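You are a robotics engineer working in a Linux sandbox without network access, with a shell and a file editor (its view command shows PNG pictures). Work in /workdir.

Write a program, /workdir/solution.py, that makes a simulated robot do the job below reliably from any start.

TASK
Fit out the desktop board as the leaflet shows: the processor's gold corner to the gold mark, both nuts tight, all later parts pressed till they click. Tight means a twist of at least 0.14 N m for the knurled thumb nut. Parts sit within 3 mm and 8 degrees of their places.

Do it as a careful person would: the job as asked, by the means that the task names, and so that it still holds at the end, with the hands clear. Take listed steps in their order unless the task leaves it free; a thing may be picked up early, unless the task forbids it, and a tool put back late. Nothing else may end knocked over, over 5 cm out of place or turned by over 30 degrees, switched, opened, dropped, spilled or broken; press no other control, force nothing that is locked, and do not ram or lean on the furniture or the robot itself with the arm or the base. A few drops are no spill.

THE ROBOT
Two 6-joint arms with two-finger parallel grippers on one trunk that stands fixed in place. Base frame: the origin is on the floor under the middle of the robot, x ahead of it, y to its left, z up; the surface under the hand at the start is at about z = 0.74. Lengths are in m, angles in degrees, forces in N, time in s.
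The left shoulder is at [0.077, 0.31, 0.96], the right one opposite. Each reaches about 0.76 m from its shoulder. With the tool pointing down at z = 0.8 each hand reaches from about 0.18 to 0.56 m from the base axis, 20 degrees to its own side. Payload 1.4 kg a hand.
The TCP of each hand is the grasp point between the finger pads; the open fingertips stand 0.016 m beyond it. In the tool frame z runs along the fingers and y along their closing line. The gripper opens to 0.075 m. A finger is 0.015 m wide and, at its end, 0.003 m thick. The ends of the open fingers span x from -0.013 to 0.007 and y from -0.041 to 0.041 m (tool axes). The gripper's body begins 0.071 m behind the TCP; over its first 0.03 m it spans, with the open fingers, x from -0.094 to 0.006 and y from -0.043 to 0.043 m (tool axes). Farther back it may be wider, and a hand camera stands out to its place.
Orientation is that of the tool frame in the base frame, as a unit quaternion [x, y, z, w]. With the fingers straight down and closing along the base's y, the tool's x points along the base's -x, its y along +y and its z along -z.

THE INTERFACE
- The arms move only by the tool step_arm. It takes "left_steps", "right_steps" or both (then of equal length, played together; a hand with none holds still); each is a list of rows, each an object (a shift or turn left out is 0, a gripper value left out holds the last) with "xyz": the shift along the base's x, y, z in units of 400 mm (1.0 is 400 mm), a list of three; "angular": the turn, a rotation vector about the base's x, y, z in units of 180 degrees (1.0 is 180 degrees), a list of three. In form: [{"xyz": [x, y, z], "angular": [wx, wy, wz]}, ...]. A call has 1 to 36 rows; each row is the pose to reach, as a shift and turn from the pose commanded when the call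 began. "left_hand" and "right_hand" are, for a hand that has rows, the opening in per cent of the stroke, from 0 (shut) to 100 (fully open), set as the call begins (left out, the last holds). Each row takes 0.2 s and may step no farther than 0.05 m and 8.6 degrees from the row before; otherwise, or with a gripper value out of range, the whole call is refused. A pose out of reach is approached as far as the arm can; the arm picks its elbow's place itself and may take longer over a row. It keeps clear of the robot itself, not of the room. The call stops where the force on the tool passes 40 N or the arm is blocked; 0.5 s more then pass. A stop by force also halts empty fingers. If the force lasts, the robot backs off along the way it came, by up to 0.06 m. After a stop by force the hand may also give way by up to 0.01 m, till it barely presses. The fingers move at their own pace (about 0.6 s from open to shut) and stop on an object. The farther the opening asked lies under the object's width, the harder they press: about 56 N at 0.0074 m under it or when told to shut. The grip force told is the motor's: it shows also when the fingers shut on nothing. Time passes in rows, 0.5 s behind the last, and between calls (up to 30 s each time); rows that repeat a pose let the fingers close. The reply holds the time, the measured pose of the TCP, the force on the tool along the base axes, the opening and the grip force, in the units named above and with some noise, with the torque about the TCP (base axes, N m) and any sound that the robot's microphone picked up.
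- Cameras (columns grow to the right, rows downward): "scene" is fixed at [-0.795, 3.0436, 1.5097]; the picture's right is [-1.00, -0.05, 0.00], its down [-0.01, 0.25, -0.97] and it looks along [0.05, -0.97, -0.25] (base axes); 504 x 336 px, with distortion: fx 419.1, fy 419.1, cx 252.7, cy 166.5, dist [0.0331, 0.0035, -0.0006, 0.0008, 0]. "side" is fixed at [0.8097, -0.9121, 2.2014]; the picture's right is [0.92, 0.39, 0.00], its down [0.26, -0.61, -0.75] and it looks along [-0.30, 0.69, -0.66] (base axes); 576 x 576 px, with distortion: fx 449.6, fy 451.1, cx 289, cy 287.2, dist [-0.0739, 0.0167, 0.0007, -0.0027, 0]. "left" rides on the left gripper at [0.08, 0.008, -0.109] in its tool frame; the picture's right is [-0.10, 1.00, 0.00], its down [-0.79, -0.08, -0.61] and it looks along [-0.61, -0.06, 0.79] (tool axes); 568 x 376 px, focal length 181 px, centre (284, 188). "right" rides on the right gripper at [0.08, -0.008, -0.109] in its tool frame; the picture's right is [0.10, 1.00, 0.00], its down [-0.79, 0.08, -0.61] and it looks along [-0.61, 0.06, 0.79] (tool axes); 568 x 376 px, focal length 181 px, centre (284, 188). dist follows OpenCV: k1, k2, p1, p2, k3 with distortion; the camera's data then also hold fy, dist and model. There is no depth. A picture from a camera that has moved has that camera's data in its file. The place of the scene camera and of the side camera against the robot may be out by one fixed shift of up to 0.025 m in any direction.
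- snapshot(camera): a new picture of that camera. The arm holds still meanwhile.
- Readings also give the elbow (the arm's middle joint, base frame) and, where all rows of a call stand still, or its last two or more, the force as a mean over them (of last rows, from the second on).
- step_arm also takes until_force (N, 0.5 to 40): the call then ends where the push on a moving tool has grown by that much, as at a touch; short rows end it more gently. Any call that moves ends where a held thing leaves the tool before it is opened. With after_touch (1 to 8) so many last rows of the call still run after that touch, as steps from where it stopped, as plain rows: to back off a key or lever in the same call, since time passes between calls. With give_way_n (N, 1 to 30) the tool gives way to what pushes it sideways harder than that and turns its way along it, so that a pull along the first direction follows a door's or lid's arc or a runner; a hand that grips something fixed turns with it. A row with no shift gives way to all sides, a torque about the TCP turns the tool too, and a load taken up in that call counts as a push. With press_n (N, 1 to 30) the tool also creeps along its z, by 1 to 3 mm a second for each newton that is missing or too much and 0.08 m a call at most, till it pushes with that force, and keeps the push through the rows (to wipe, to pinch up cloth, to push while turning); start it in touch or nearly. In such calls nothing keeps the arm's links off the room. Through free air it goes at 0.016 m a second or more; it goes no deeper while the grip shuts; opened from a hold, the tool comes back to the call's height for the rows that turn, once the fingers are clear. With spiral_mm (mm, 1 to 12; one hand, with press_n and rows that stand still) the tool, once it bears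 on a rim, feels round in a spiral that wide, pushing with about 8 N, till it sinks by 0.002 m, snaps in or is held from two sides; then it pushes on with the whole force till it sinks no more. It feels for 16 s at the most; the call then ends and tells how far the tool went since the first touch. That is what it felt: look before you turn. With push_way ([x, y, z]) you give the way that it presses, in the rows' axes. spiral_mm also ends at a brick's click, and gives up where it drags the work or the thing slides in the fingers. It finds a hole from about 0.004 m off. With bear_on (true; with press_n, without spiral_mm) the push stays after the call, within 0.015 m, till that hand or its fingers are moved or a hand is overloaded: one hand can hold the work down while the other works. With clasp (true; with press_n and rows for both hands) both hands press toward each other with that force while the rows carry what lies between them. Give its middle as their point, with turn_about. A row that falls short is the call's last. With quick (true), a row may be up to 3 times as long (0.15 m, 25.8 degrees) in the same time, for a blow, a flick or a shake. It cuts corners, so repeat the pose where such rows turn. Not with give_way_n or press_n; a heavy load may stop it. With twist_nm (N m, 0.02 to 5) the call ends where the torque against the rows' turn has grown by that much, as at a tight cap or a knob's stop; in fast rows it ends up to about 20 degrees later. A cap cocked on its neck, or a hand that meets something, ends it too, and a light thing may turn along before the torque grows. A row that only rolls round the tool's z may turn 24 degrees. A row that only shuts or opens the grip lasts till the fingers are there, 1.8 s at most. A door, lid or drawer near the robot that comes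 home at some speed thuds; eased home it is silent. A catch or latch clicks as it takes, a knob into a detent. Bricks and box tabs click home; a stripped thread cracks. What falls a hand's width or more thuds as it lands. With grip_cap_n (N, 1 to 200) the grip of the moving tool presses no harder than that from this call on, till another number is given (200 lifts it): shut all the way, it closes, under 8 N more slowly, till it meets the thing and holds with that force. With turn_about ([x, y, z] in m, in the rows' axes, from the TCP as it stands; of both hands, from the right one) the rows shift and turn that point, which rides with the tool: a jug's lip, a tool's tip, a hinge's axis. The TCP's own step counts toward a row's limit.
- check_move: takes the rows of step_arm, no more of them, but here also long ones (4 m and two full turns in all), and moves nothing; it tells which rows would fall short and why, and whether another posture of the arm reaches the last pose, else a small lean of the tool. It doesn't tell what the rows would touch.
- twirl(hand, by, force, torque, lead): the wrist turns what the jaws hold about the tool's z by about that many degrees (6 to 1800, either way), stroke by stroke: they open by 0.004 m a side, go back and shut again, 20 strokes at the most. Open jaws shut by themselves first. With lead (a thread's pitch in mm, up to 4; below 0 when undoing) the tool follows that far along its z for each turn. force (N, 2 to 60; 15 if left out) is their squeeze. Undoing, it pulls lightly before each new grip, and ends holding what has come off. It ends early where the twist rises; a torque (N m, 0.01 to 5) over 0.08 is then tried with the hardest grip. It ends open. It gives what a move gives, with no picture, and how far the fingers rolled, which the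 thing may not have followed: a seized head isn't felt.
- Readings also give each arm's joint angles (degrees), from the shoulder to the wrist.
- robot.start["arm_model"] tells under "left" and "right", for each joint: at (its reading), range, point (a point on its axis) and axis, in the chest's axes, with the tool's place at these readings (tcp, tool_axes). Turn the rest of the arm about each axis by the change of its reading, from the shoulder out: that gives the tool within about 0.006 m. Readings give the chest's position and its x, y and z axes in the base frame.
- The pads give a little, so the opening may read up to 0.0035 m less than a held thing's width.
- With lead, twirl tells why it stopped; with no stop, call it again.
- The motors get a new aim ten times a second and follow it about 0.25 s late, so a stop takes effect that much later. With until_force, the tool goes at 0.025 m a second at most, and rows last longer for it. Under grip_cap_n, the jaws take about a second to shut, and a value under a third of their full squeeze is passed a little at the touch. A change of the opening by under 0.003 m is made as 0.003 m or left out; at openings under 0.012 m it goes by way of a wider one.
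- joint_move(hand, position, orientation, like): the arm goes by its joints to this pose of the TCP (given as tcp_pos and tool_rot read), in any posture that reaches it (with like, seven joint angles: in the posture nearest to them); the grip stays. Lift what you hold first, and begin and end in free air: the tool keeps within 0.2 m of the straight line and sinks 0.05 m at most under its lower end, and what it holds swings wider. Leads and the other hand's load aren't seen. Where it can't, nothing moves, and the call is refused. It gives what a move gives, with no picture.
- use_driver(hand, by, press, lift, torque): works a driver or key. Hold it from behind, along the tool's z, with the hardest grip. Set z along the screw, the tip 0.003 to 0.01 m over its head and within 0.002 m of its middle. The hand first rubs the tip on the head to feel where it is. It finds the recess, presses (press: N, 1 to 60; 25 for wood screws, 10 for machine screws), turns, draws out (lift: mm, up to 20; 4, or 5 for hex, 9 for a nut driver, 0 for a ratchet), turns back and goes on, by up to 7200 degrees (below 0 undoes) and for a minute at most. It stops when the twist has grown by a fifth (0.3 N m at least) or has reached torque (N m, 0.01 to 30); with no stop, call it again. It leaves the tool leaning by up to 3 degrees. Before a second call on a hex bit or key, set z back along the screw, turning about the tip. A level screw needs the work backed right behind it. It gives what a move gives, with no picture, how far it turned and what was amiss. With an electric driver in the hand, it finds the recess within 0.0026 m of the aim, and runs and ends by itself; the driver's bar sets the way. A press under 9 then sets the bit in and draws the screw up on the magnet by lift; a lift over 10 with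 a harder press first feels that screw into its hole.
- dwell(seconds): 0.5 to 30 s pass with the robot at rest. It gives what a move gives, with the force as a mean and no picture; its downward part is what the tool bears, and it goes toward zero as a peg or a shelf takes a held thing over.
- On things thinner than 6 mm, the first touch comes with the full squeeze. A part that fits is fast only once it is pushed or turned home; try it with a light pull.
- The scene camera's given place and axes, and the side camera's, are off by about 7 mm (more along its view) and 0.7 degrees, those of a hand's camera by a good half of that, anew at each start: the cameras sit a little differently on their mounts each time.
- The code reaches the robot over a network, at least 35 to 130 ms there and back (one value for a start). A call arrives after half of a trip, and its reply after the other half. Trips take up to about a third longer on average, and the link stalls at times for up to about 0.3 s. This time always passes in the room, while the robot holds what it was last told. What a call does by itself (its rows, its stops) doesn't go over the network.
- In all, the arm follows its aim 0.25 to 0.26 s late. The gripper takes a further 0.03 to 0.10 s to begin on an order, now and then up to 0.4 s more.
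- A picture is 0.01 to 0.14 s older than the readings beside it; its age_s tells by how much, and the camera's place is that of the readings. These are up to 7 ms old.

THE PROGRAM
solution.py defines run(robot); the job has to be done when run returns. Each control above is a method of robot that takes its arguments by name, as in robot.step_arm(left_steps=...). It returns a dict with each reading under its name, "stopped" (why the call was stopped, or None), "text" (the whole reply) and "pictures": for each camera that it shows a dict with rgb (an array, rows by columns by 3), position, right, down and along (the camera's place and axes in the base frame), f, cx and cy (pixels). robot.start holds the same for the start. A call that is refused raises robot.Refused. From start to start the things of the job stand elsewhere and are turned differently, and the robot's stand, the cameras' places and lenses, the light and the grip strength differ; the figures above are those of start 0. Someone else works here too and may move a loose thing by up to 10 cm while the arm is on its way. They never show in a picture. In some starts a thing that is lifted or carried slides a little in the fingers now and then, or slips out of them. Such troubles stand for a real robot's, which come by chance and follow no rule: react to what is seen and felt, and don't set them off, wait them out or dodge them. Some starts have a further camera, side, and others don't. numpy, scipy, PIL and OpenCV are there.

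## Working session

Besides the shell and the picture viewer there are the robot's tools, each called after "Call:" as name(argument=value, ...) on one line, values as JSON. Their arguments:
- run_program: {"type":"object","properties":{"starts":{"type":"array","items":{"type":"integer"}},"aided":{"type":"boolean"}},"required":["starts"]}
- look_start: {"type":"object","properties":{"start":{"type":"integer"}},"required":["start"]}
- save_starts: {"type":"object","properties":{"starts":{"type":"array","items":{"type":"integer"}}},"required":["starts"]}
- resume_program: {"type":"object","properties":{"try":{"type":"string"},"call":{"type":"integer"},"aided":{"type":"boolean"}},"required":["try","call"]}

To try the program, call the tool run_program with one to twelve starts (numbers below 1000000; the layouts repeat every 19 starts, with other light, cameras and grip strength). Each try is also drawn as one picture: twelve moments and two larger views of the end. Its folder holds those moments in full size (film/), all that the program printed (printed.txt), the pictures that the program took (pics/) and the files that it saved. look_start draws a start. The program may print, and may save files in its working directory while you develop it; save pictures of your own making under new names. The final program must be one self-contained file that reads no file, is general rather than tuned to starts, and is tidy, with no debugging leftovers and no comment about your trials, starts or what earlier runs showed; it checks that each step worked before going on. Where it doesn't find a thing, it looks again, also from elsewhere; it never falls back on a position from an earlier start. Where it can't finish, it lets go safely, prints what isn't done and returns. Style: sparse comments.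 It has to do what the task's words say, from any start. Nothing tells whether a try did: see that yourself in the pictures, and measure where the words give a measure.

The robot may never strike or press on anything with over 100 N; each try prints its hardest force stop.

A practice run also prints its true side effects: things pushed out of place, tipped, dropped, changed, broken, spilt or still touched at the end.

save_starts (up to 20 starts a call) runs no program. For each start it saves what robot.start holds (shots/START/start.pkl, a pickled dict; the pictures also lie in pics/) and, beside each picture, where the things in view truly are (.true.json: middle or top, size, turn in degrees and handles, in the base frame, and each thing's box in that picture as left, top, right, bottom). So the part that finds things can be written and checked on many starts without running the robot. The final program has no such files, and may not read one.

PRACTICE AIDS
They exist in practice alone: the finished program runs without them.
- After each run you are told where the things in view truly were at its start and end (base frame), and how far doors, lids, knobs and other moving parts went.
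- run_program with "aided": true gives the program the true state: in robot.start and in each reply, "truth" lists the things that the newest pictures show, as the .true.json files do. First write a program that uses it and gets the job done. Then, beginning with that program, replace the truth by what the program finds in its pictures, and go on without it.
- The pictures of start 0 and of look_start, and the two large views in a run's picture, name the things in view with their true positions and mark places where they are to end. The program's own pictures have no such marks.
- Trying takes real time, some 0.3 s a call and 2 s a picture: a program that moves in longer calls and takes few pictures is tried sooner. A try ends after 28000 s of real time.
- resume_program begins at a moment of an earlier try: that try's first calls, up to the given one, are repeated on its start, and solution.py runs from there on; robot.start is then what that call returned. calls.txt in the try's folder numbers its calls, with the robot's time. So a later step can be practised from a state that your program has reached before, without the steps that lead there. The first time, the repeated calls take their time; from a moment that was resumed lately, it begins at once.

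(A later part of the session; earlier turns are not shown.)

```bash
cd /workdir; cat src/n_look.py src/o_pick.py
```

```text
# ---------------------------------------------------------------- looking

def about(T, point, covariance):
    """The covariance of a pose from one about a point, both in the outer axes."""
    A = carry(T[:3, 3] - point)
    return A @ covariance @ A.T


def lying_doubt(part, T, across, up, tilt, yaw):
    return about(T, apply(T, part.model.middle), spread(np.array([across, across, up]), np.array([tilt, tilt, yaw])))


class Lookout:
    """Both hands as carriers of cameras."""

    def __init__(self, robot):
        self.cal = Calibration({side: nominal_mount(side) for side in SIDE})
        self.hands = {side: Hand(robot, side, self.cal) for side in SIDE}
        for side, hand in self.hands.items():
            hand.other = self.hands[OTHER[side]]
        self.steps, self.scene, self.watching = leaflet(), None, False
        self.kinds = [kind for step in self.steps for kind in step]

    def go(self, hand, T, terrain, opening=None):
        self.watching = False
        hand.other.park(terrain)
        hand.travel(T, terrain, opening)

    def sight_fingers(self, view):
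        """Tells the calibration where the camera sits, from the fingers in its picture."""
        camera, blocked = view.camera, view.blocked
        view.camera, view.blocked = self.cal.mount(view.side), blocked | (np.arange(HEIGHT) >= 232)[:, None]
        fit = Fit(fingers(view.opening), np.eye(4), spread(8, 0.8), [view],
                  rounds=(1, 1) if self.cal.fingers[view.side] else (3, 2, 1, 1))
        if fit.share > 0.6:
            noise = np.linalg.inv(fit.information + np.linalg.inv(spread(30, 5))) + spread(0.2, 0.2)
            self.cal.add_fingers(view.side, inv(view.camera) @ fit.T, np.linalg.inv(noise))
            self.cal.solve()
        view.camera, view.blocked = camera, blocked

    def sight_board(self, hand):
        """Takes a picture for the calibration and for finding things."""
        view, cal = hand.look(), self.cal
        self.sight_fingers(view)
        hand.frame(view)
        if cal.sightings[hand.side]:
            fit = Fit(BOARD, cal.board, 4 * view.doubt, [view], view.hand, (2, 1, 1))
        else:
            fit = max((Fit(BOARD, cal.board, view.doubt, [view], view.hand, (3, 2, 2, 1, 1), T)
                       for T in search_board(view)[:2] + [cal.board]), key=lambda f: f.share)
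        note('sight', hand.side, fit.share, fit.count)
        if fit.share > 0.55 and fit.count > 60:
            cal.add_board(view, fit)
            view.board = inv(view.camera) @ fit.T
            cal.solve(3)
        return view

    def board_in(self, hand, view):
        """The board's pose as this picture shows it."""
        scene = self.scene
        held = [(h.part.model, h.load) for h in self.hands.values() if h.part is not None]
        fit = Fit(BOARD, scene.board, 4 * view.doubt + spread(0.5, 0.1), [view], view.hand + held + scene.things(), (2, 1, 1))
        note('board', fit.share, fit.count, difference(fit.T, scene.board))
        return fit

    def look(self, hand):
        """A picture taken in free air, which also serves the calibration."""
        view = hand.look()
        fit = self.board_in(hand, view)
        if fit.share > 0.6 and fit.count > 150:
            self.cal.add_board(view, fit)
            self.cal.solve(1)
            hand.frame(view)
        return view

    def viewpoints(self, hand, terrain, target, distance):
        """Free poses of the tool that show a place, each with its readings and the cost of its distance and posture."""
        radial, mount = np.arctan2(*(target - shoulder(hand.side))[1::-1]), self.cal.mount(hand.side)
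        yaw, tilt, roll, right, down, far = np.random.default_rng(0).uniform(
            (-50 * DEG, -20 * DEG, -108 * DEG, -0.8, -0.75, 0), (50 * DEG, 70 * DEG, 108 * DEG, 0.8, -0.2, 1), (12000, 6)).T
        R, far = pointing(radial + yaw, tilt, roll), 1 + 1.3 * far ** 2
        sight = (R @ mount[:3, :3] @ np.c_[right, down, 1 + 0 * far][..., None])[..., 0]
        sight /= norm(sight)[:, None]
        T = pose(R, target - sight * (distance * far)[:, None] - R @ mount[:3, 3])
        q, room = self.cal.reach(hand.side, T)
        cost = 2 * (far - 1) + 0.6 * right ** 2 + 2 * (down + 0.3) ** 2 + 0.1 * norm(q - hand.q) + 0.1 * abs(roll)
        ok = np.flatnonzero(room > 6 * DEG)
        ok = ok[terrain.headroom(T[ok], hand.balls(0.075)[::2]) > hand.ROOM + 0.001]
        return T[ok], q[ok], cost[ok], sight[ok]

    def viewpoint(self, hand, terrain, target, distance, unlike=None):
        """The cost and the tool's pose for a steep, free view of a place, which may have to be unlike another camera's."""
        T, _, cost, sight = self.viewpoints(hand, terrain, target, distance)
        ray = target - sight[:, None] * np.linspace(0.03, distance, 25)[:, None]
        cost = cost + 4 * (1 + sight[:, 2]) + 3 * (terrain.distance(ray).min(1) < 0.003)
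        if unlike is not None:
            cost += 3 * lack(norm(target - sight * distance - unlike[:3, 3]), distance)
        return (cost.min(), T[cost.argmin()]) if len(cost) else (np.inf, None)

    def crossing_view(self, holder, tool, terrain):
        """The other tool's pose for a view of the held part that adds the most to the holder's own, if there is one."""
        hand, kind, load = holder.other, holder.part.kind, tool @ holder.grasp.G[0]
        target = apply(load, kind.model.middle)
        T, q, cost, sight = self.viewpoints(hand, terrain, target, 0.13 + 0.5 * kind.radius)
        own = target - (tool @ self.cal.mount(holder.side))[:3, 3]
        cost = cost / 2 - np.log(1.01 - (sight @ own / norm(own)) ** 2) + 2 * lack(-sight[:, 2], 0.5)
        ok = np.argsort(cost)
        ok = ok[hand.room(q[ok], terrain, 0.075, 0.022) > hand.ROOM][:600] if len(ok) else ok
        marks, normals = apply(load, kind.skin.points[::7]), kind.skin.normals[::7] @ load[:3, :3].T
        back = (T[ok] @ self.cal.mount(hand.side))[:, None, :3, 3] - marks
        ray = marks[:, None] + back[:, :, None] * np.geomspace(0.02, 0.9, 14)[:, None]
        free = np.minimum(*hand_distance(apply(inv(tool), ray), holder.opening)).min(2) > 0
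        free &= (ray[..., 2] > terrain.height(ray)).all(2)
        facing = np.maximum((back * normals).sum(2), 0)
        cost = cost[ok] - 1.5 * np.log((facing * free).sum(1) / facing.sum(1) + 0.01)
        return T[ok[cost.argmin()]] if len(ok) else None

    def table_places(self, side):
        return apply(self.cal.board, np.array([(0.12, 0.2, 0), (0.1, 0.37, 0), (-0.16, 0.33, 0), (-0.17, 0.1, 0)]) * (1, SIDE[side], 1))

    def survey(self):
        cal, views = self.cal, []
        overhead = Terrain([], 0.83)
        self.hands['left'].drive([self.hands['left'].parking])
        for side in ('right', 'left'):
            hand, s = self.hands[side], SIDE[side]
            hand.travel(pose(pointing(-15 * s * DEG, 25 * DEG), (0.44, 0.09 * s - 0.05, 0.95)), overhead)
            views.append(self.sight_board(hand))
            for yaw, tilt, roll, (x, y, z) in ((45, 10, -50, (-0.07, 0.07, 0.9)), (10, 45, 20, (0.05, 0.09, 0.9)),
                                               (30, 15, 80, (-0.08, 0.1, 0.91))):
                T = pose(pointing(-s * yaw * DEG, tilt * DEG, -s * roll * DEG), cal.board[:3, 3] * (1, 1, 0) + (x, s * y, z))
                while cal.reach(side, T)[1] < 6 * DEG:
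                    T = shifted(T, 0.03 * (shoulder(side) - T[:3, 3]) * (1, 1, 0))
                hand.travel(T, overhead)
                views.append(self.sight_board(hand))
            if len(cal.sightings[side]) < 2:
                raise Stuck('the board was not found')
            terrain = Terrain([(Model([box((170, 400), 640, (0, 300), WHITE)]), cal.board)], 0.825)
            for place in self.table_places(side):
                hand.travel(self.viewpoint(hand, terrain, place, 0.22)[1], terrain)
                views.append(self.sight_board(hand))
            hand.park(terrain)
        for view in views:
            self.hands[view.side].frame(view)
        self.scene = Scene(cal.board, self.kinds, views)
        self.take_stock(views)

    def take_stock(self, views):
        """Finds all loose parts anew, with closer looks at what is in doubt or was out of sight."""
        scene, visited = self.scene, [np.zeros(3)]
        loose = [part for part in scene.parts if part.state == 'loose']
        for rounds in range(3):
            scene.find(loose, views)
            places = [part.middle for part in loose if part.T is not None and part.trust < 0.45]
            if any(part.trust < 0.3 for part in loose):
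                places += scene.unexplained(views)
            before = len(views)
            note('stock', ' '.join('%s(%d,%d)%.2f' % (p.kind.name[:6], *p.middle[:2] * 1e3, p.trust) if p.T is not None else p.kind.name + '?' for p in loose))
            for place in sorted(places, key=lambda p: p[1])[:10 * (rounds < 2)]:
                if norm(np.array(visited) - place).min() > 0.045:
                    visited.append(place)
                    views = views + self.glance(place, 0.16)
            if len(views) == before:
                break

    def glance(self, place, distance, unlike=None):
        """A picture of a place from close by, with the free hand that sees it best, as a list of one or none."""
        terrain = self.scene.terrain()
        (_, T), hand = min(((self.viewpoint(hand, terrain, place, distance, unlike), hand) for hand in self.hands.values()
                            if hand.part is None), key=lambda o: o[0][0] + norm(place - shoulder(o[1].side)))
        if T is None:
            return []
        self.go(hand, T, terrain, 0.075)
        return [self.look(hand)]

    def examine(self, part, views):
        """Sets the part's pose from close pictures. Tells whether it is there."""
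        scene, kind = self.scene, part.kind
        if part.state != 'loose':
            doubt = lying_doubt(part, part.T, *((3, 0.7, 0.5, 2) if part.state == 'home' else (3, 2, 5, 5)))
            fits = [(scene.measure(part, part.T, doubt, views), 1)]
        else:
            found = scene.search(kind, views, part.middle, 0.006 + 0.15 * kind.radius, scene.hider([part]), 4)
            poses = [(scene.settle(kind, T), share) for T, _, share in found if share > max(0.15, found[0][2] - 0.25)]
            fits = [(scene.measure(part, T, lying_doubt(part, T, 3, 0.7, 1.5, 6), views), share) for T, share in poses]
        fits.sort(key=lambda f: -f[0].share - 0.5 * f[1])
        note('examine', kind.name, [(f.share, f.count, share) for f, share in fits], fits and fits[0][0].T, view=views[-1], show=[(part.model, f.T) for f, _ in fits])
        if not fits or fits[0][0].share < 0.45:
            return False
        part.T = fits[0][0].T
        return True

    def locate(self, part):
        """Sets the part's pose from close by. Where it isn't found, the search goes wider and wider."""
        scene, views, wider = self.scene, [], 0
        for tries in range(9):
            if part.T is not None:
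                place, distance = part.middle, 0.125 + 0.7 * part.kind.radius
                close = self.glance(place, distance)
                scene.review(close, part)
                if close and self.examine(part, close):
                    return
                again = self.glance(place, distance, close[0].camera if close else None)
                if again and self.examine(part, again):
                    return
                views += close + again
                if part.state == 'home' and tries == 0:
                    pad = scene.pads[part.home[0]][1]
                    views += [view for x in (-0.08, 0.08) for view in self.glance(apply(pad, x * X), 0.24)]
                    scene.find_pad(part.home[0], views, scene.grounds(views))
                    note('pad', difference(scene.pads[part.home[0]][1], pad))
                else:
                    part.lose(place)
            elif wider == 0 and part.last is not None:
                wider, views = 1, views + self.glance(part.last, 0.26)
            elif wider == 1:
                wider = 2
                for shift in 0.08 * np.array([X, Y, -X, -Y]):
                    views += self.glance(part.last + shift, 0.2)
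            else:
                self.take_stock([view for side in SIDE for place in self.table_places(side) for view in self.glance(place, 0.22)])
                views, wider = [], wider + 2
                if wider > 6:
                    break
            if part.T is None and views:
                scene.find([p for p in scene.parts if p.T is None], views)
                note('refind', part.T)
        raise Stuck('the %s was not found' % part.kind.name)

    def in_hand(self, hand, views, around):
        """Measures how the hand holds its part. The first view is its own."""
        tool, fits = views[0].tool, []
        axes = np.kron(np.eye(2), tool[:3, :3])
        for size, rounds in ((len(views), (2, 1, 1)[-1 - len(views):]), (5, (3, 2, 1, 1))):
            doubt = axes @ spread(np.array([1.2 * size, 0.4, size]), np.array([0.5, max(1.5, 2 * size - 3), 0.5])) @ axes.T
            T = tool @ hand.prior
            fits.append(Fit(hand.part.model, T, about(T, apply(tool, ANCHOR), doubt), views, lambda v: v.hand + around, rounds))
            if fits[0].share > 0.65:
                break
        fit = max(fits, key=lambda f: f.share + 0.1 * (f is fits[0]))
        for view in views: note('in hand', [(f.share, f.count) for f in fits], difference(inv(tool) @ fit.T, hand.prior), view=view, show=[(hand.part.model, fit.T)])
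        hand.grasp.G[0] = inv(tool) @ fit.T
        if fit is not fits[0] and fit.share > 0.6:
            hand.prior = hand.grasp.G[0].copy()
        return fit

    def watch(self, holder, tool, terrain):
        """Sets the free hand where its camera shows the held part from another side."""
        hand, T = holder.other, self.crossing_view(holder, tool, terrain)
        note('watch', T)
        self.watching = T is not None
        if self.watching:
            hand.travel(T, terrain, 0.075)

    def side_views(self, hand, board):
        """The watching hand's picture, if there is one, placed to agree with this pose of the board."""
        if not self.watching:
            return []
        view = hand.other.look()
        fit = self.board_in(hand.other, view)
        shift = board @ inv(fit.T)
        view.camera, view.hand[0] = shift @ view.camera, (view.hand[0][0], shift @ view.tool)
        return [view] * bool(fit.share > 0.5 and fit.count > 80)

    def sight_seat(self, hand, free=False):
        """Measures the held part and the board together. Tells the board's pose."""
        view, scene = self.look(hand) if free else hand.look(), self.scene
        fit = self.board_in(hand, view)
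        board = fit.T if fit.share > 0.5 else scene.board
        seated = [(p.model, board @ inv(scene.board) @ p.T) for p in scene.parts if p.state == 'seated']
        self.in_hand(hand, [view] + self.side_views(hand, board), [(BOARD, board)] + seated)
        return board


# ---------------------------------------------------------------- taking hold

def squared(G, planned):
    """A measured grasp as the closing fingers leave it: centred between them and square to them."""
    miss = planned @ inv(G)
    slip, turned = ANCHOR - apply(miss, ANCHOR), -rotvec(miss[:3, :3])[1]
    return pose(ry(turned), ANCHOR + slip * (1, 0, 1)) @ shifted(planned, -ANCHOR)


class Beside:
    """The room beside a hand that holds a part in the air."""

    def __init__(self, terrain, hand):
        self.terrain, self.hand, self.from_tool, self.from_part = terrain, hand, inv(hand.tool), inv(hand.load)

    def clearance(self, poses, balls):
        points, model = apply(poses, balls[:, :3]), self.hand.part.model
        beyond = abs(apply(self.from_part, points) - model.middle) - (model.high - model.low) / 2
        gaps = np.min([*hand_distance(apply(self.from_tool, points), self.hand.opening), norm(np.maximum(beyond, 0))], 0)
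        return np.minimum((gaps - balls[:, 3]).min(1), self.terrain.clearance(poses, balls))

    def way_out(self, T, opening):
        """How far open fingers have to draw back to be clear."""
        depths = np.arange(0.008, 0.06, 0.002)
        swept = np.vstack([opened(FINGER_BALLS, opening * share) for share in (0, 0.5, 1)])
        clear = self.clearance(T @ pose(p=-np.outer(depths, Z)), swept) > 0.005
        return depths[clear.argmax() if clear.any() else -1]


class Handler(Lookout):
    """Picks parts up, passes them from hand to hand and lays them down."""

    library = {}

    def grasps(self, kind):
        if kind not in self.library:
            self.library = {kind: grasps_of(kind)}
        return self.library[kind]

    def widest(self, T, width, terrain, least):
        """The widest opening up to 16 mm over a width that leaves the fingers room."""
        slacks = np.linspace(least, 0.016, 6)
        room = terrain.clearance(shifted(T, 0.004 * Z), opened(FINGER_BALLS, width + slacks))
        return min(width + slacks[np.argmax(np.minimum(np.minimum(room, 0.006), slacks / 2) + 0.01 * slacks)], 0.075)

    def approach(self, hand, part, grasp, room, way, depth, doubt, around):
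        """Brings the open fingers round a part from depth away. Tells whether the part was there."""
        for tries in range(7):
            view = self.look(hand)
            fit = Fit(part.model, part.T, doubt(part.T), [view], view.hand + around, (1, 1) if tries else (2, 1, 1))
            note('again', fit.share, fit.count, difference(fit.T, part.T), view=view, show=[(part.model, fit.T)])
            if fit.share < 0.3:
                return False
            part.T = fit.T
            T = part.T @ inv(grasp.G[0])
            hand.run_in(T, room, way, depth)
            miss = apply(inv(T) @ hand.tool, ANCHOR) - ANCHOR
            note('arrive', miss)
            if norm(miss * (1, 0.4, 1)) < 0.0015 + 0.0003 * tries or tries == 6:
                return True
            hand.glide(shifted(T, -way * (depth + 0.008)), 0.012)

    def close(self, hand, part, grasp):
        hand.grip(0)
        note('shut', hand.opening, grasp.width, hand.reply[hand.side + '_finger_force'])
        if not -0.005 < hand.opening - grasp.width[0] < 0.003 or hand.opening < 0.0004:
            return False
        hand.part, part.state = part, 'held'
        hand.grasp = Grasps(squared(inv(hand.tool) @ part.T, grasp.G[0])[None], grasp.width, grasp.cost)
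        hand.prior = hand.grasp.G[0].copy()
        return True

    def pick(self, part, planner):
        """Takes the part from where it lies. Tells the hand that holds it, if one does."""
        grasps, scene, kind = planner.grasps, self.scene, part.kind
        around, terrain, loose = planner.terrain, scene.terrain(), scene.loose(part)
        poses = part.T @ kind.twins[:1 if kind.turns else None]
        rate = lambda side, choice: rate_stations(self.cal, side, choice, poses, around, PICKING, loose)
        rated = {side: rate(side, grasps) for side in SIDE}
        step = planner.best({side: (grasps, rated[side][0] + grasps.cost, planner.ends[side] - grasps.cost) for side in SIDE})
        if step.side is None:
            raise Stuck('there is no way to get the %s to its place' % kind.name)
        hand, width = self.hands[step.side], step.grasp.width[0]
        part.T = poses[rate(step.side, step.grasp)[1][0]]
        T = part.T @ inv(step.grasp.G[0])
        opening = self.widest(T, width, around, PICKING)
        depth = np.arange(0.008, 0.07, 0.004)
        depth = depth[np.argmax(terrain.clearance(shifted(T, np.outer(depth, Z)), hand_balls(opening + 0.004)) - 0.007 > -depth / 15)]
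        depth = max(depth, apply(part.T, kind.hull)[:, 2].max() - apply(T, FINGER_BALLS[:, :3])[:, 2].min() + 0.003)
        note('pick', kind.name, step.side, step.cost, T, width, opening, depth, step.taker is not None)
        self.go(hand, shifted(T, (depth + 0.012) * Z), terrain, opening)
        if not self.approach(hand, part, step.grasp, terrain, -Z, depth, lambda T: lying_doubt(part, T, 2, 0.8, 0.7, 1.5), scene.around([part])):
            return None
        held = self.close(hand, part, step.grasp)
        if not held:
            hand.grip(opening)
        hand.glide(shifted(hand.tool, (depth + 0.012) * Z))
        return hand if held else None

    def hand_over(self, giver, step, terrain):
        """Passes the part to the other hand. Tells the hand that then holds it."""
        taker, part, scene = giver.other, giver.part, self.scene
        self.go(giver, step.meeting, terrain)
        self.in_hand(giver, [giver.look()], scene.around())
        part.T, width = giver.load, step.taker.width[0]
        T = part.T @ inv(step.taker.G[0])
        opening, room = min(width + HANDING, 0.075), Beside(terrain, giver)
        depth = room.way_out(T, opening)
        note('hand over', giver.side, giver.tool, T, width, depth, hands_apart(giver.grasp, step.taker))
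        taker.travel(T @ pose(p=-max(STAND_OFF, depth + 0.015) * Z), terrain, opening)
        doubt = lambda T: about(T, apply(T, part.model.middle), spread(1.8, 1.2))
        taken = self.approach(taker, part, step.taker, room, T[:3, 2], depth, doubt, scene.around()) and self.close(taker, part, step.taker)
        keeper, leaver = (taker, giver) if taken else (giver, taker)
        leaver.part = None
        leaver.grip(min((giver.grasp.width[0] if taken else width) + HANDING, 0.075))
        depth = Beside(terrain, keeper).way_out(leaver.tool, leaver.opening)
        leaver.glide(leaver.tool @ pose(p=-max(STAND_OFF, depth + 0.015) * Z))
        leaver.park(terrain)
        return keeper

    def release(self, hand, T, terrain, state):
        part, hand.part, hand.droop = hand.part, None, np.zeros(6)
        hand.grip(self.widest(hand.tool, hand.grasp.width[0], terrain, LETTING_GO))
        part.T, part.state = T, state
        depth = apply(T, part.kind.hull)[:, 2].max() - apply(hand.tool, FINGER_BALLS[:, :3])[:, 2].min()
        hand.glide(shifted(hand.tool, (depth + 0.02) * Z))

    def lay_down(self, hand):
        """Puts the held part on a free place of the mat."""
        scene, kind, terrain = self.scene, hand.part.kind, self.scene.terrain()
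        spots = apply(scene.board, np.array(list(itertools.product(*[np.arange(*b, 0.025) for b in scene.mat.T], [0]))))
        spots[:, 2] = TABLE_Z
        spots = spots[(terrain.height(spots, -2) < TABLE_Z + 0.001) & (norm(spots - shoulder(hand.side)) < 0.65)]
        for rests in (kind.rests, RESTS):
            poses = np.vstack([kind.lying(rest, np.arange(12)[:, None] * 30 * DEG, spots).reshape(-1, 4, 4) for rest in rests])
            outline = apply(poses, kind.hull[::3])
            poses = poses[terrain.height(outline, 4).max(1) < TABLE_Z + 0.001]
            cost, at = rate_stations(self.cal, hand.side, hand.grasp, shifted(poses, 0.002 * Z), terrain, LETTING_GO)
            if np.isfinite(cost[0]):
                T = poses[at[0]]
                self.go(hand, shifted(T, 0.002 * Z) @ inv(hand.grasp.G[0]), terrain)
                hand.sink(hand.load[2, 3] - T[2, 3] + 0.001, T[:3, 3])
                return self.release(hand, T, terrain, 'loose')
        raise Stuck('there is no place to lay the %s down' % kind.name)
```

```bash
cd /workdir; cat src/p_seat.py src/q_job.py src/h_seek.py x9.py
```

```text
# ---------------------------------------------------------------- seating

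SEARCH = MM * np.array([(0, 0, 0)] * 2 + [(r * np.cos(a), r * np.sin(a), 0) for r, a in zip(
    0.6 * np.sqrt(np.arange(2, 24)), np.arange(22) * 137.5 * DEG)])
TIP = np.array([-0.75, 0, 14.6]) * MM
NUT_OPENING, PITCH, STROKE_STEP, LOOSE_TURNS, MOST_TURNS = 0.032, 0.0008, 6.9 * DEG, 5.9, 12


class Fitter(Handler):
    """Sets parts into their seats, presses them home and turns the nuts."""

    def line_up(self, hand, entry, terrain, board):
        """Brings the part just over its entry, so that the shoulder alone will lower it in. Tells the board's pose."""
        def miss():
            point = apply(board, entry[:3, 3])
            swing, gap = jacobian(hand.side, hand.q, point)[:3, 1], hand.load[:3, 3] - point
            note('line up', (gap - swing * gap[2] / swing[2])[:2], gap[2])
            return norm(gap - swing * gap[2] / swing[2]) + max(-gap[2], 0) + max(gap[2] - 0.008, 0)

        for tries in range(10):
            q = self.cal.readings(hand.side, board @ entry @ inv(hand.grasp.G[0]))
            q[1] += 0.004 / jacobian(hand.side, q, apply(board, entry[:3, 3]))[2, 1]
            hand.run_in(self.cal.tool(hand.side, q), terrain)
            if miss() < 0.0011 + 0.0001 * tries:
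                board = self.sight_seat(hand)
                if miss() < 0.0007 + 0.0001 * tries:
                    break
        return board

    def seat(self, hand, seat, terrain, offsets):
        """Tries to set the held part into a seat, which is given in the board's frame. Tells whether it went in and was let go."""
        part, kind = hand.part, hand.part.kind
        entry, stop, first = shifted(seat, kind.entry * Z), shifted(seat, kind.stop * Z), hand.grasp.G[0].copy()
        self.go(hand, shifted(self.scene.board @ entry, 0.02 * Z) @ inv(first), terrain)
        self.watch(hand, shifted(hand.tool, -0.018 * Z), terrain)
        board = self.sight_seat(hand, True)
        for offset in offsets:
            slid = difference(inv(hand.grasp.G[0]), inv(first))
            if norm(slid[3:]) > 8 * DEG:
                break
            board = self.line_up(hand, shifted(entry, offset), terrain, board)
            point, clicks = apply(board, seat[:3, 3]), hand.clicks
            home = self.cal.readings(hand.side, board @ shifted(stop, offset) @ inv(hand.grasp.G[0]))
            hand.push(5, point, hand.sink(hand.load[2, 3] - point[2] - kind.entry + 0.001, point))
            hand.push(10, point, home)
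            inside = hand.clicks > clicks
            if not inside:
                felt = hand.load[2, 3] - point[2] + 0.0023
                seen = self.sight_seat(hand)
                miss = difference(hand.load, seen @ seat)
                note('peck', offset, felt, miss, hand.force)
                inside = (felt + 2 * miss[2]) / 3 < (kind.entry + kind.stop) / 2 + 0.0005 and norm(miss[:2]) < 0.0025
            if inside and kind.clicks:
                hand.press(point, home, clicks)
            hand.relax(point)
            if inside and kind.clicks and hand.clicks == clicks:
                seen = self.sight_seat(hand)
                miss = difference(hand.load, seen @ seat)
                inside = miss[2] < kind.entry - 0.0007 and norm(miss[:2]) < 0.002
                note('no click', miss, inside)
            if inside or hand.clicks > clicks:
                self.release(hand, self.scene.board @ stop, terrain, 'seated')
                part.fast = hand.clicks > clicks
                return True
            hand.glide(shifted(hand.tool, (point[2] + kind.entry + 0.01 - hand.load[2, 3]) * Z))
        hand.glide(shifted(hand.tool, 0.02 * Z))
        return False

    def sits(self, hand, part):
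        """Looks whether a part that was let go sits in its seat, or so that a press can bring it home."""
        scene, kind, view = self.scene, part.kind, hand.look()
        fit = self.board_in(hand, view)
        board = fit.T if fit.share > 0.5 else scene.board
        shift = board @ inv(scene.board)
        around = [(model, shift @ T) for model, T in scene.around([part])]
        T, views = shift @ part.T, [view] + self.side_views(hand, board)
        fit = max((Fit(part.model, T, lying_doubt(part, T, size, size, 2 * size, 2 * size), views, lambda v: v.hand + around, rounds)
                   for size, rounds in ((1, (1, 1)), (4, (3, 2, 1, 1)))), key=lambda f: f.share - 30 * norm(f.T[:3, 3] - T[:3, 3]))
        miss, angle = fit.T[:3, 3] - T[:3, 3], kind.apart(fit.T, T)[1]
        for view in views: note('sits', fit.share, difference(fit.T, T), view=view, show=[(part.model, fit.T)])
        high, askew = (kind.entry, 8 * DEG) if kind.clicks else (min(kind.entry / 2, 0.003), 3.5 * DEG)
        if fit.share > 0.4 and norm(miss[:2]) < 0.002 and miss[2] < high and angle < askew:
            return True
        part.T, part.state = inv(shift) @ fit.T, 'astray'
        return False

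    def press_home(self, part):
        """Presses on a part with the shut fingers till it clicks."""
        terrain, found = self.scene.terrain(), []
        top = part.T[:3, 3].copy()
        top[2] = terrain.height(top, 2)
        yaw, tilt, roll = [g.ravel() * DEG for g in np.meshgrid(np.arange(-30, 31, 15), np.arange(-20, 56, 5), np.arange(-90, 91, 30))]
        for hand in self.hands.values():
            R = pointing(np.arctan2(*(top - shoulder(hand.side))[1::-1]) + yaw, tilt, roll)
            T = pose(R, top - R @ TIP + np.outer(abs(R[:, 2, :2]) @ (0.00625, 0.0027), Z))
            room = np.minimum(*[self.cal.reach(hand.side, shifted(T, rise * Z))[1] for rise in (0, 0.02)])
            free = terrain.clearance(shifted(T, 0.005 * Z), hand_balls(0)[12:])
            cost = np.where((room > DEG) & (free > 0.003), 2 * lack(room, 12 * DEG) + 2 * lack(free, 0.008), np.inf)
            cost += abs(tilt) + 0.3 * abs(roll) + abs(yaw * tilt) + 2 * norm(top - shoulder(hand.side))
            found.append((cost.min(), hand, T[cost.argmin()]))
        cost, hand, T = min(found, key=lambda f: f[0])
        if not np.isfinite(cost):
            raise Stuck('the %s is out of reach for a press' % part.kind.name)
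        self.go(hand, shifted(T, 0.02 * Z), terrain, 0)
        fit, clicks = self.board_in(hand, self.look(hand)), hand.clicks
        if fit.share > 0.5:
            T = fit.T @ inv(self.scene.board) @ T
        for tries in range(4):
            hand.run_in(shifted(T, 0.004 * Z), terrain)
            if norm(hand.tool[:2, 3] - T[:2, 3]) < 0.0015:
                break
        point = apply(T, TIP)
        home = hand.sink(hand.tool[2, 3] - T[2, 3], point)
        hand.push(8, point, home)
        hand.press(point, home, clicks)
        for force in (35, 42):
            if hand.clicks == clicks:
                hand.shove(force, point, home)
        hand.relax(point)
        hand.glide(shifted(hand.tool, 0.02 * Z))
        part.fast = hand.clicks > clicks
        note('pressed', hand.side, T, part.fast)

    def strokes(self, part, home):
        """The hand that can turn a nut the farthest at one go, and its poses in the nut's frame from first to last."""
        terrain, found = self.scene.terrain([part]), []
        for hand, depth, tilt in itertools.product(self.hands.values(), (0.012, 0.009, 0.006), np.arange(-20, 51, 5) * DEG):
            radial = np.arctan2(*(home[:3, 3] - shoulder(hand.side))[1::-1])
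            R = pointing(radial + np.arange(22, -23, -1) * STROKE_STEP, tilt)
            T = pose(R, home[:3, 3] + (part.model.high[2] - depth) * Z - R @ ANCHOR)
            room = np.minimum(*[self.cal.reach(hand.side, shifted(T, rise * Z))[1] for rise in (0, 0.03)])
            free = terrain.clearance(T, hand_balls(NUT_OPENING))
            ease = np.minimum(room / (20 * DEG), free / 0.008)
            for count in (7, 11, 15, 19):
                least = np.lib.stride_tricks.sliding_window_view(ease, count).min(1)
                if least.max() > 0.2:
                    worth = np.log(count) - 2 * lack(least.max(), 1) + 60 * depth - 0.4 * abs(tilt)
                    found.append((worth, hand, inv(home) @ T[least.argmax():][:count]))
        if not found:
            raise Stuck('the nut is out of reach')
        return max(found, key=lambda f: f[0])[1:]

    def screw(self, part, most):
        """Turns a nut stroke by stroke, till it has made so many turns or is tight."""
        home = self.scene.board @ part.seat
        hand, stroke = self.strokes(part, home)
        terrain, stops = self.scene.terrain(), 0
        height = lambda: max(part.kind.stop - PITCH * part.turns, 0)
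        note('strokes', hand.side, len(stroke), home @ stroke[0])
        self.go(hand, shifted(home @ stroke[0], (height() + 0.03) * Z), terrain, NUT_OPENING)
        fit = self.board_in(hand, self.look(hand))
        place = pose(home[:3, :3], apply(fit.T, part.seat[:3, 3])) if fit.share > 0.5 else home
        hand.run_in(shifted(place @ stroke[0], height() * Z), terrain, -Z, 0.02)
        while True:
            path = [self.cal.readings(hand.side, T) for T in shifted(place @ stroke, height() * Z)]
            gap = hand.tool[:3, 3] - self.cal.tool(hand.side, path[0])[:3, 3]
            hand.grip(0)
            start = hand.tool
            aims = [aim + hand.bearing(-3 * Z, place[:3, 3], q) - hand.aim_for(q) for aim, q in zip(hand.ahead(path), path[1:])]
            reply = hand.drive(aims, twist_nm=0.2 + 0.08 * stops)
            turned = -difference(hand.tool, start)[5]
            part.turns += turned / (2 * np.pi)
            note('stroke', gap, hand.opening, turned / DEG, reply[hand.side + '_ft_torque'][2] * 100, part.turns)
            stops = stops + 1 if 'torque' in (reply['stopped'] or '') else 0
            if stops == 2 or part.turns > most:
                break
            back = path[:max(int(turned / STROKE_STEP), 1)][::-1]
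            hand.drive([hand.aim_for(hand.q)] * 3 + hand.ahead([hand.q] + back), opening=NUT_OPENING)
        hand.drive([hand.aim_for(hand.q)] * 3, opening=NUT_OPENING)
        hand.glide(shifted(hand.tool, 0.035 * Z))
        part.T = shifted(home, height() * Z)
        if part.turns > MOST_TURNS:
            raise Stuck('a nut does not get tight')


# ---------------------------------------------------------------- the job

class Job(Fitter):
    def fetch(self, part, seats):
        """Picks a part up. Tells the hand that holds it, and the planner for its further way."""
        kind, scene = part.kind, self.scene
        for _ in range(4):
            self.locate(part)
            planner = Planner(self.cal, self.grasps(kind), scene.board @ seats, scene.terrain([part]))
            hand = self.pick(part, planner)
            if hand:
                return hand, planner
        raise Stuck('the %s could not be picked up' % kind.name)

    def arrange(self, hand, planner):
        """Passes the part on till a hand can seat it. Tells that hand, and which of the planner's seats it can reach."""
        for _ in range(6):
            self.in_hand(hand, [hand.look()], self.scene.around())
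            for short in (0, 0.002):
                cost, twin = rate_stations(self.cal, hand.side, hand.grasp, shifted(planner.seats, short * Z), planner.terrain, LETTING_GO)
                if np.isfinite(cost[0]):
                    break
            step = planner.best({hand.side: (hand.grasp, np.zeros(1), cost + 1500 * short)})
            note('next', cost, short, step.cost, step.taker is not None)
            if step.side is None:
                break
            if step.taker is None:
                return hand, twin[0]
            hand = self.hand_over(hand, step, planner.terrain)
        raise Stuck('there is no way to get the %s to its place' % hand.part.kind.name)

    def attempt(self, part, seat):
        """One try to bring a part into its seat and make it fast."""
        kind, seats = part.kind, seat @ part.kind.twins
        hand, planner = self.fetch(part, seats)
        for offsets in np.split(SEARCH, 3):
            hand, twin = self.arrange(hand, planner)
            if self.seat(hand, seats[twin], planner.terrain, offsets):
                break
        else:
            raise Stuck('the %s does not go into its place' % kind.name)
        if part.fast or not self.sits(hand, part):
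            return
        if kind.clicks:
            self.press_home(part)
            if not part.fast:
                part.state = 'astray'
        elif kind.stop:
            part.seat, part.turns = seat, 0
            others = [p for p in self.scene.parts if p.kind is kind and p is not part and p.state == 'seated']
            for nut in [part] + others:
                self.screw(nut, MOST_TURNS if others else LOOSE_TURNS)

    def fit_part(self, part, seat):
        for tries in range(4):
            try:
                self.attempt(part, seat)
            except Slipped as slip:
                note('SLIP', part.kind.name, slip.hand.load)
                self.mislay(slip.hand)
            except Stuck as trouble:
                note('STUCK', str(trouble))
                holders = [hand for hand in self.hands.values() if hand.part is part]
                if holders:
                    self.lay_down(holders[0])
                if tries or not holders:
                    raise
            if part.state == 'seated':
                return
        raise Stuck('the %s does not stay in its place' % part.kind.name)

    def mislay(self, hand):
        """Gives up a part that has left the fingers."""
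        part, place = hand.part, apply(hand.load, hand.part.model.middle)
        hand.part = None
        part.lose(np.r_[place[:2], TABLE_Z + 0.01])
        hand.glide(shifted(hand.tool, 0.02 * Z))


# ---------------------------------------------------------------- finding a part's pose from a rough guess

class Pattern:
    """What a part looks like in one view, for rating many poses near a given one."""

    def __init__(self, kind, T, view, others, reach):
        self.kind, self.camera, self.count = kind, view.camera, 0
        self.frame = frame = window(view.camera, apply(T, kind.model.corners), reach)
        if min(frame[2] - frame[0], frame[3] - frame[1]) < 12:
            return
        colours, face, near, _ = render([(kind.model, T)], view.camera, frame)
        colours[0] = 400
        drawn = blur(shrink(colours[face], 2), 0.7)
        at, normals = Edges.strongest(drawn, np.ones(drawn.shape[:2], bool), 1, 200)
        if len(at) < 8:
            return
        depth = 1 / np.maximum(cv2.dilate(near, np.ones((7, 7)))[2 * at[:, 1].astype(int), 2 * at[:, 0].astype(int)], 1)
        edges = apply(inv(T), view.camera[:3, 3] + rays(view.camera, at + frame[:2]) * depth[:, None])
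        doubled = np.c_[normals[:, 0] ** 2 - normals[:, 1] ** 2, 2 * normals[:, 0] * normals[:, 1]]
        weights = 1 / (np.exp(-norm(at[:, None] - at) ** 2 / 60) * (1.2 + doubled @ doubled.T)).sum(1) ** 0.7
        self.doubled, self.count = np.float32(doubled * weights[:, None] / weights.sum()), len(at)
        inside = np.argwhere(cv2.erode(np.uint8(face > 0), np.ones((3, 3))))
        inside = np.random.default_rng(0).permutation(inside if len(inside) else np.argwhere(face > 0))[:80]
        faces = apply(inv(T), view.camera[:3, 3] + rays(view.camera, (inside[:, ::-1] - 0.5) / 2 + frame[:2]) / near[tuple(inside.T)][:, None])
        self.points = np.float32(np.vstack([edges, faces]).T)
        palette, self.shades = np.unique(kind.model.colours[face[tuple(inside.T)] - 1], axis=0, return_inverse=True)
        self.read(view, others, palette)

    def read(self, view, others, palette):
        """Maps of the picture: the way its edges run, how well it goes with each colour, and what hides the part."""
        image, frame = view.crop(self.frame), self.frame
        gx, gy = [cv2.Scharr(blur(np.sqrt(image + 8), 0.7), cv2.CV_32F, *d) / 32 for d in ((1, 0), (0, 1))]
        xx, yy, xy = (gx * gx).sum(2), (gy * gy).sum(2), (gx * gy).sum(2)
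        ways = np.dstack([xx - yy, 2 * xy]) / (xx + yy + 0.06)[..., None]
        seen = tones(blur(image, 0.6))
        alike = np.array([np.exp(likeness(seen, 0.8 * colour, 0.7, 0.35, 0.1) / 2) for colour in palette])
        alike -= alike.mean((1, 2), keepdims=True)
        front = render(others, view.camera, frame, 1)[2] + 1000 * np.float32(view.blocked[frame[1]:frame[3], frame[0]:frame[2]])
        border = ((1, 1), (1, 1))
        self.ways = [np.pad(w, border + ((0, 0),)) for w in (1.5 * blur(ways, 1.8), ways)]
        self.alike, self.front = np.pad(alike, ((0, 0),) + border), np.pad(front, border)

    def rate(self, poses, fine):
        """How well the edges agree, and the colours."""
        M, n = np.float32(inv(self.camera) @ poses), self.count
        local = M[:, :3, :3] @ self.points + M[:, :3, 3:]
        near = 1 / np.maximum(local[:, 2], 0.004)
        u, v = [np.clip(local[:, k] * near * FOCAL + np.float32(CENTRE[k] - self.frame[k] + 1.5), 0,
                        self.front.shape[1 - k] - 1).astype(np.int32) for k in (0, 1)]
        shown = self.front[v, u] < near * 1.005
        edges = np.einsum('pnk,nk->pn', self.ways[fine][v[:, :n], u[:, :n]], self.doubled)
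        colours = self.alike[self.shades.ravel(), v[:, n:], u[:, n:]] * shown[:, n:]
        hidden = ~shown[:, :n] @ norm(self.doubled)
        return np.array([(edges * shown[:, :n]).sum(1) + 0.25 * hidden, colours.mean(1)])


def seek(kind, prior, covariance, views, others, most=3):
    """The best fit of a part's pose from several starts, which a wide random search provides."""
    root, chance = np.linalg.cholesky(covariance), np.random.default_rng(0)
    place = lambda steps: pose(rotmat(steps @ root[3:].T) @ prior[:3, :3], prior[:3, 3] + steps @ root[:3].T)
    corners = kind.model.boxes.reshape(-1, 3)[::1 + len(kind.model.boxes) // 3]
    pixels = lambda poses: np.hstack([project(v.camera, apply(poses, corners)) for v in views])
    motion = (pixels(place(np.eye(6))) - pixels(prior[None])).reshape(6, -1)
    metric = 2 * motion @ motion.T / motion.shape[1]
    patterns = [Pattern(kind, prior, v, others(v), min(6 + 2 * np.sqrt(np.trace(metric)), 40)) for v in views]
    patterns = [p for p in patterns if p.count]

    def rate(steps, fine):
        poses = place(steps)
        return sum((1, 0.5) @ p.rate(poses, fine) for p in patterns) / max(len(patterns), 1) - 0.006 * (steps ** 2).sum(1)

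    def distinct(steps, scores, apart, count):
        kept = []
        while len(kept) < count and np.isfinite(scores.max()):
            kept.append(scores.argmax())
            gaps = steps - steps[kept[-1]]
            scores = np.where(((gaps @ metric) * gaps).sum(1) < apart ** 2, -np.inf, scores)
        return steps[kept]

    steps = chance.normal(size=(1200, 6)) * np.linspace(0, 1.5, 1200)[:, None]
    steps = distinct(steps, rate(steps, 0), 2, 30)
    for size, fine, count in ((1.3, 0, 30), (1, 0, 16), (0.7, 1, 16), (0.5, 1, 10), (0.35, 1, 10)):
        shakes = chance.normal(size=(len(steps), 20, 6)) @ np.linalg.cholesky(np.linalg.inv(metric / size ** 2 + 6 * np.eye(6))).T
        tries = steps[:, None] + shakes * np.minimum(np.arange(20) / 10, 1)[:, None]
        scores = rate(tries.reshape(-1, 6), fine).reshape(len(steps), -1)
        steps = distinct(tries[np.arange(len(steps)), scores.argmax(1)], scores.max(1), 1.2, count)
    scores = rate(steps, 1)
    starts = place(steps[scores > scores.max() - 0.1][:most])
    fits = [Fit(kind.model, prior, covariance, views, others, (1, 1), start) for start in starts]
    for fit in fits:
        fit.look = rate(np.linalg.solve(root, difference(fit.T, prior))[None], 1)[0]
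        fit.parts = [p.rate(fit.T[None], 1)[:, 0] for p in patterns]
    return max(fits, key=lambda f: f.share + f.look)
def run(robot):
    job=begin(robot)
    guard(job,lambda:(job.survey(),save(job,'after_survey'),whole(job)))
```

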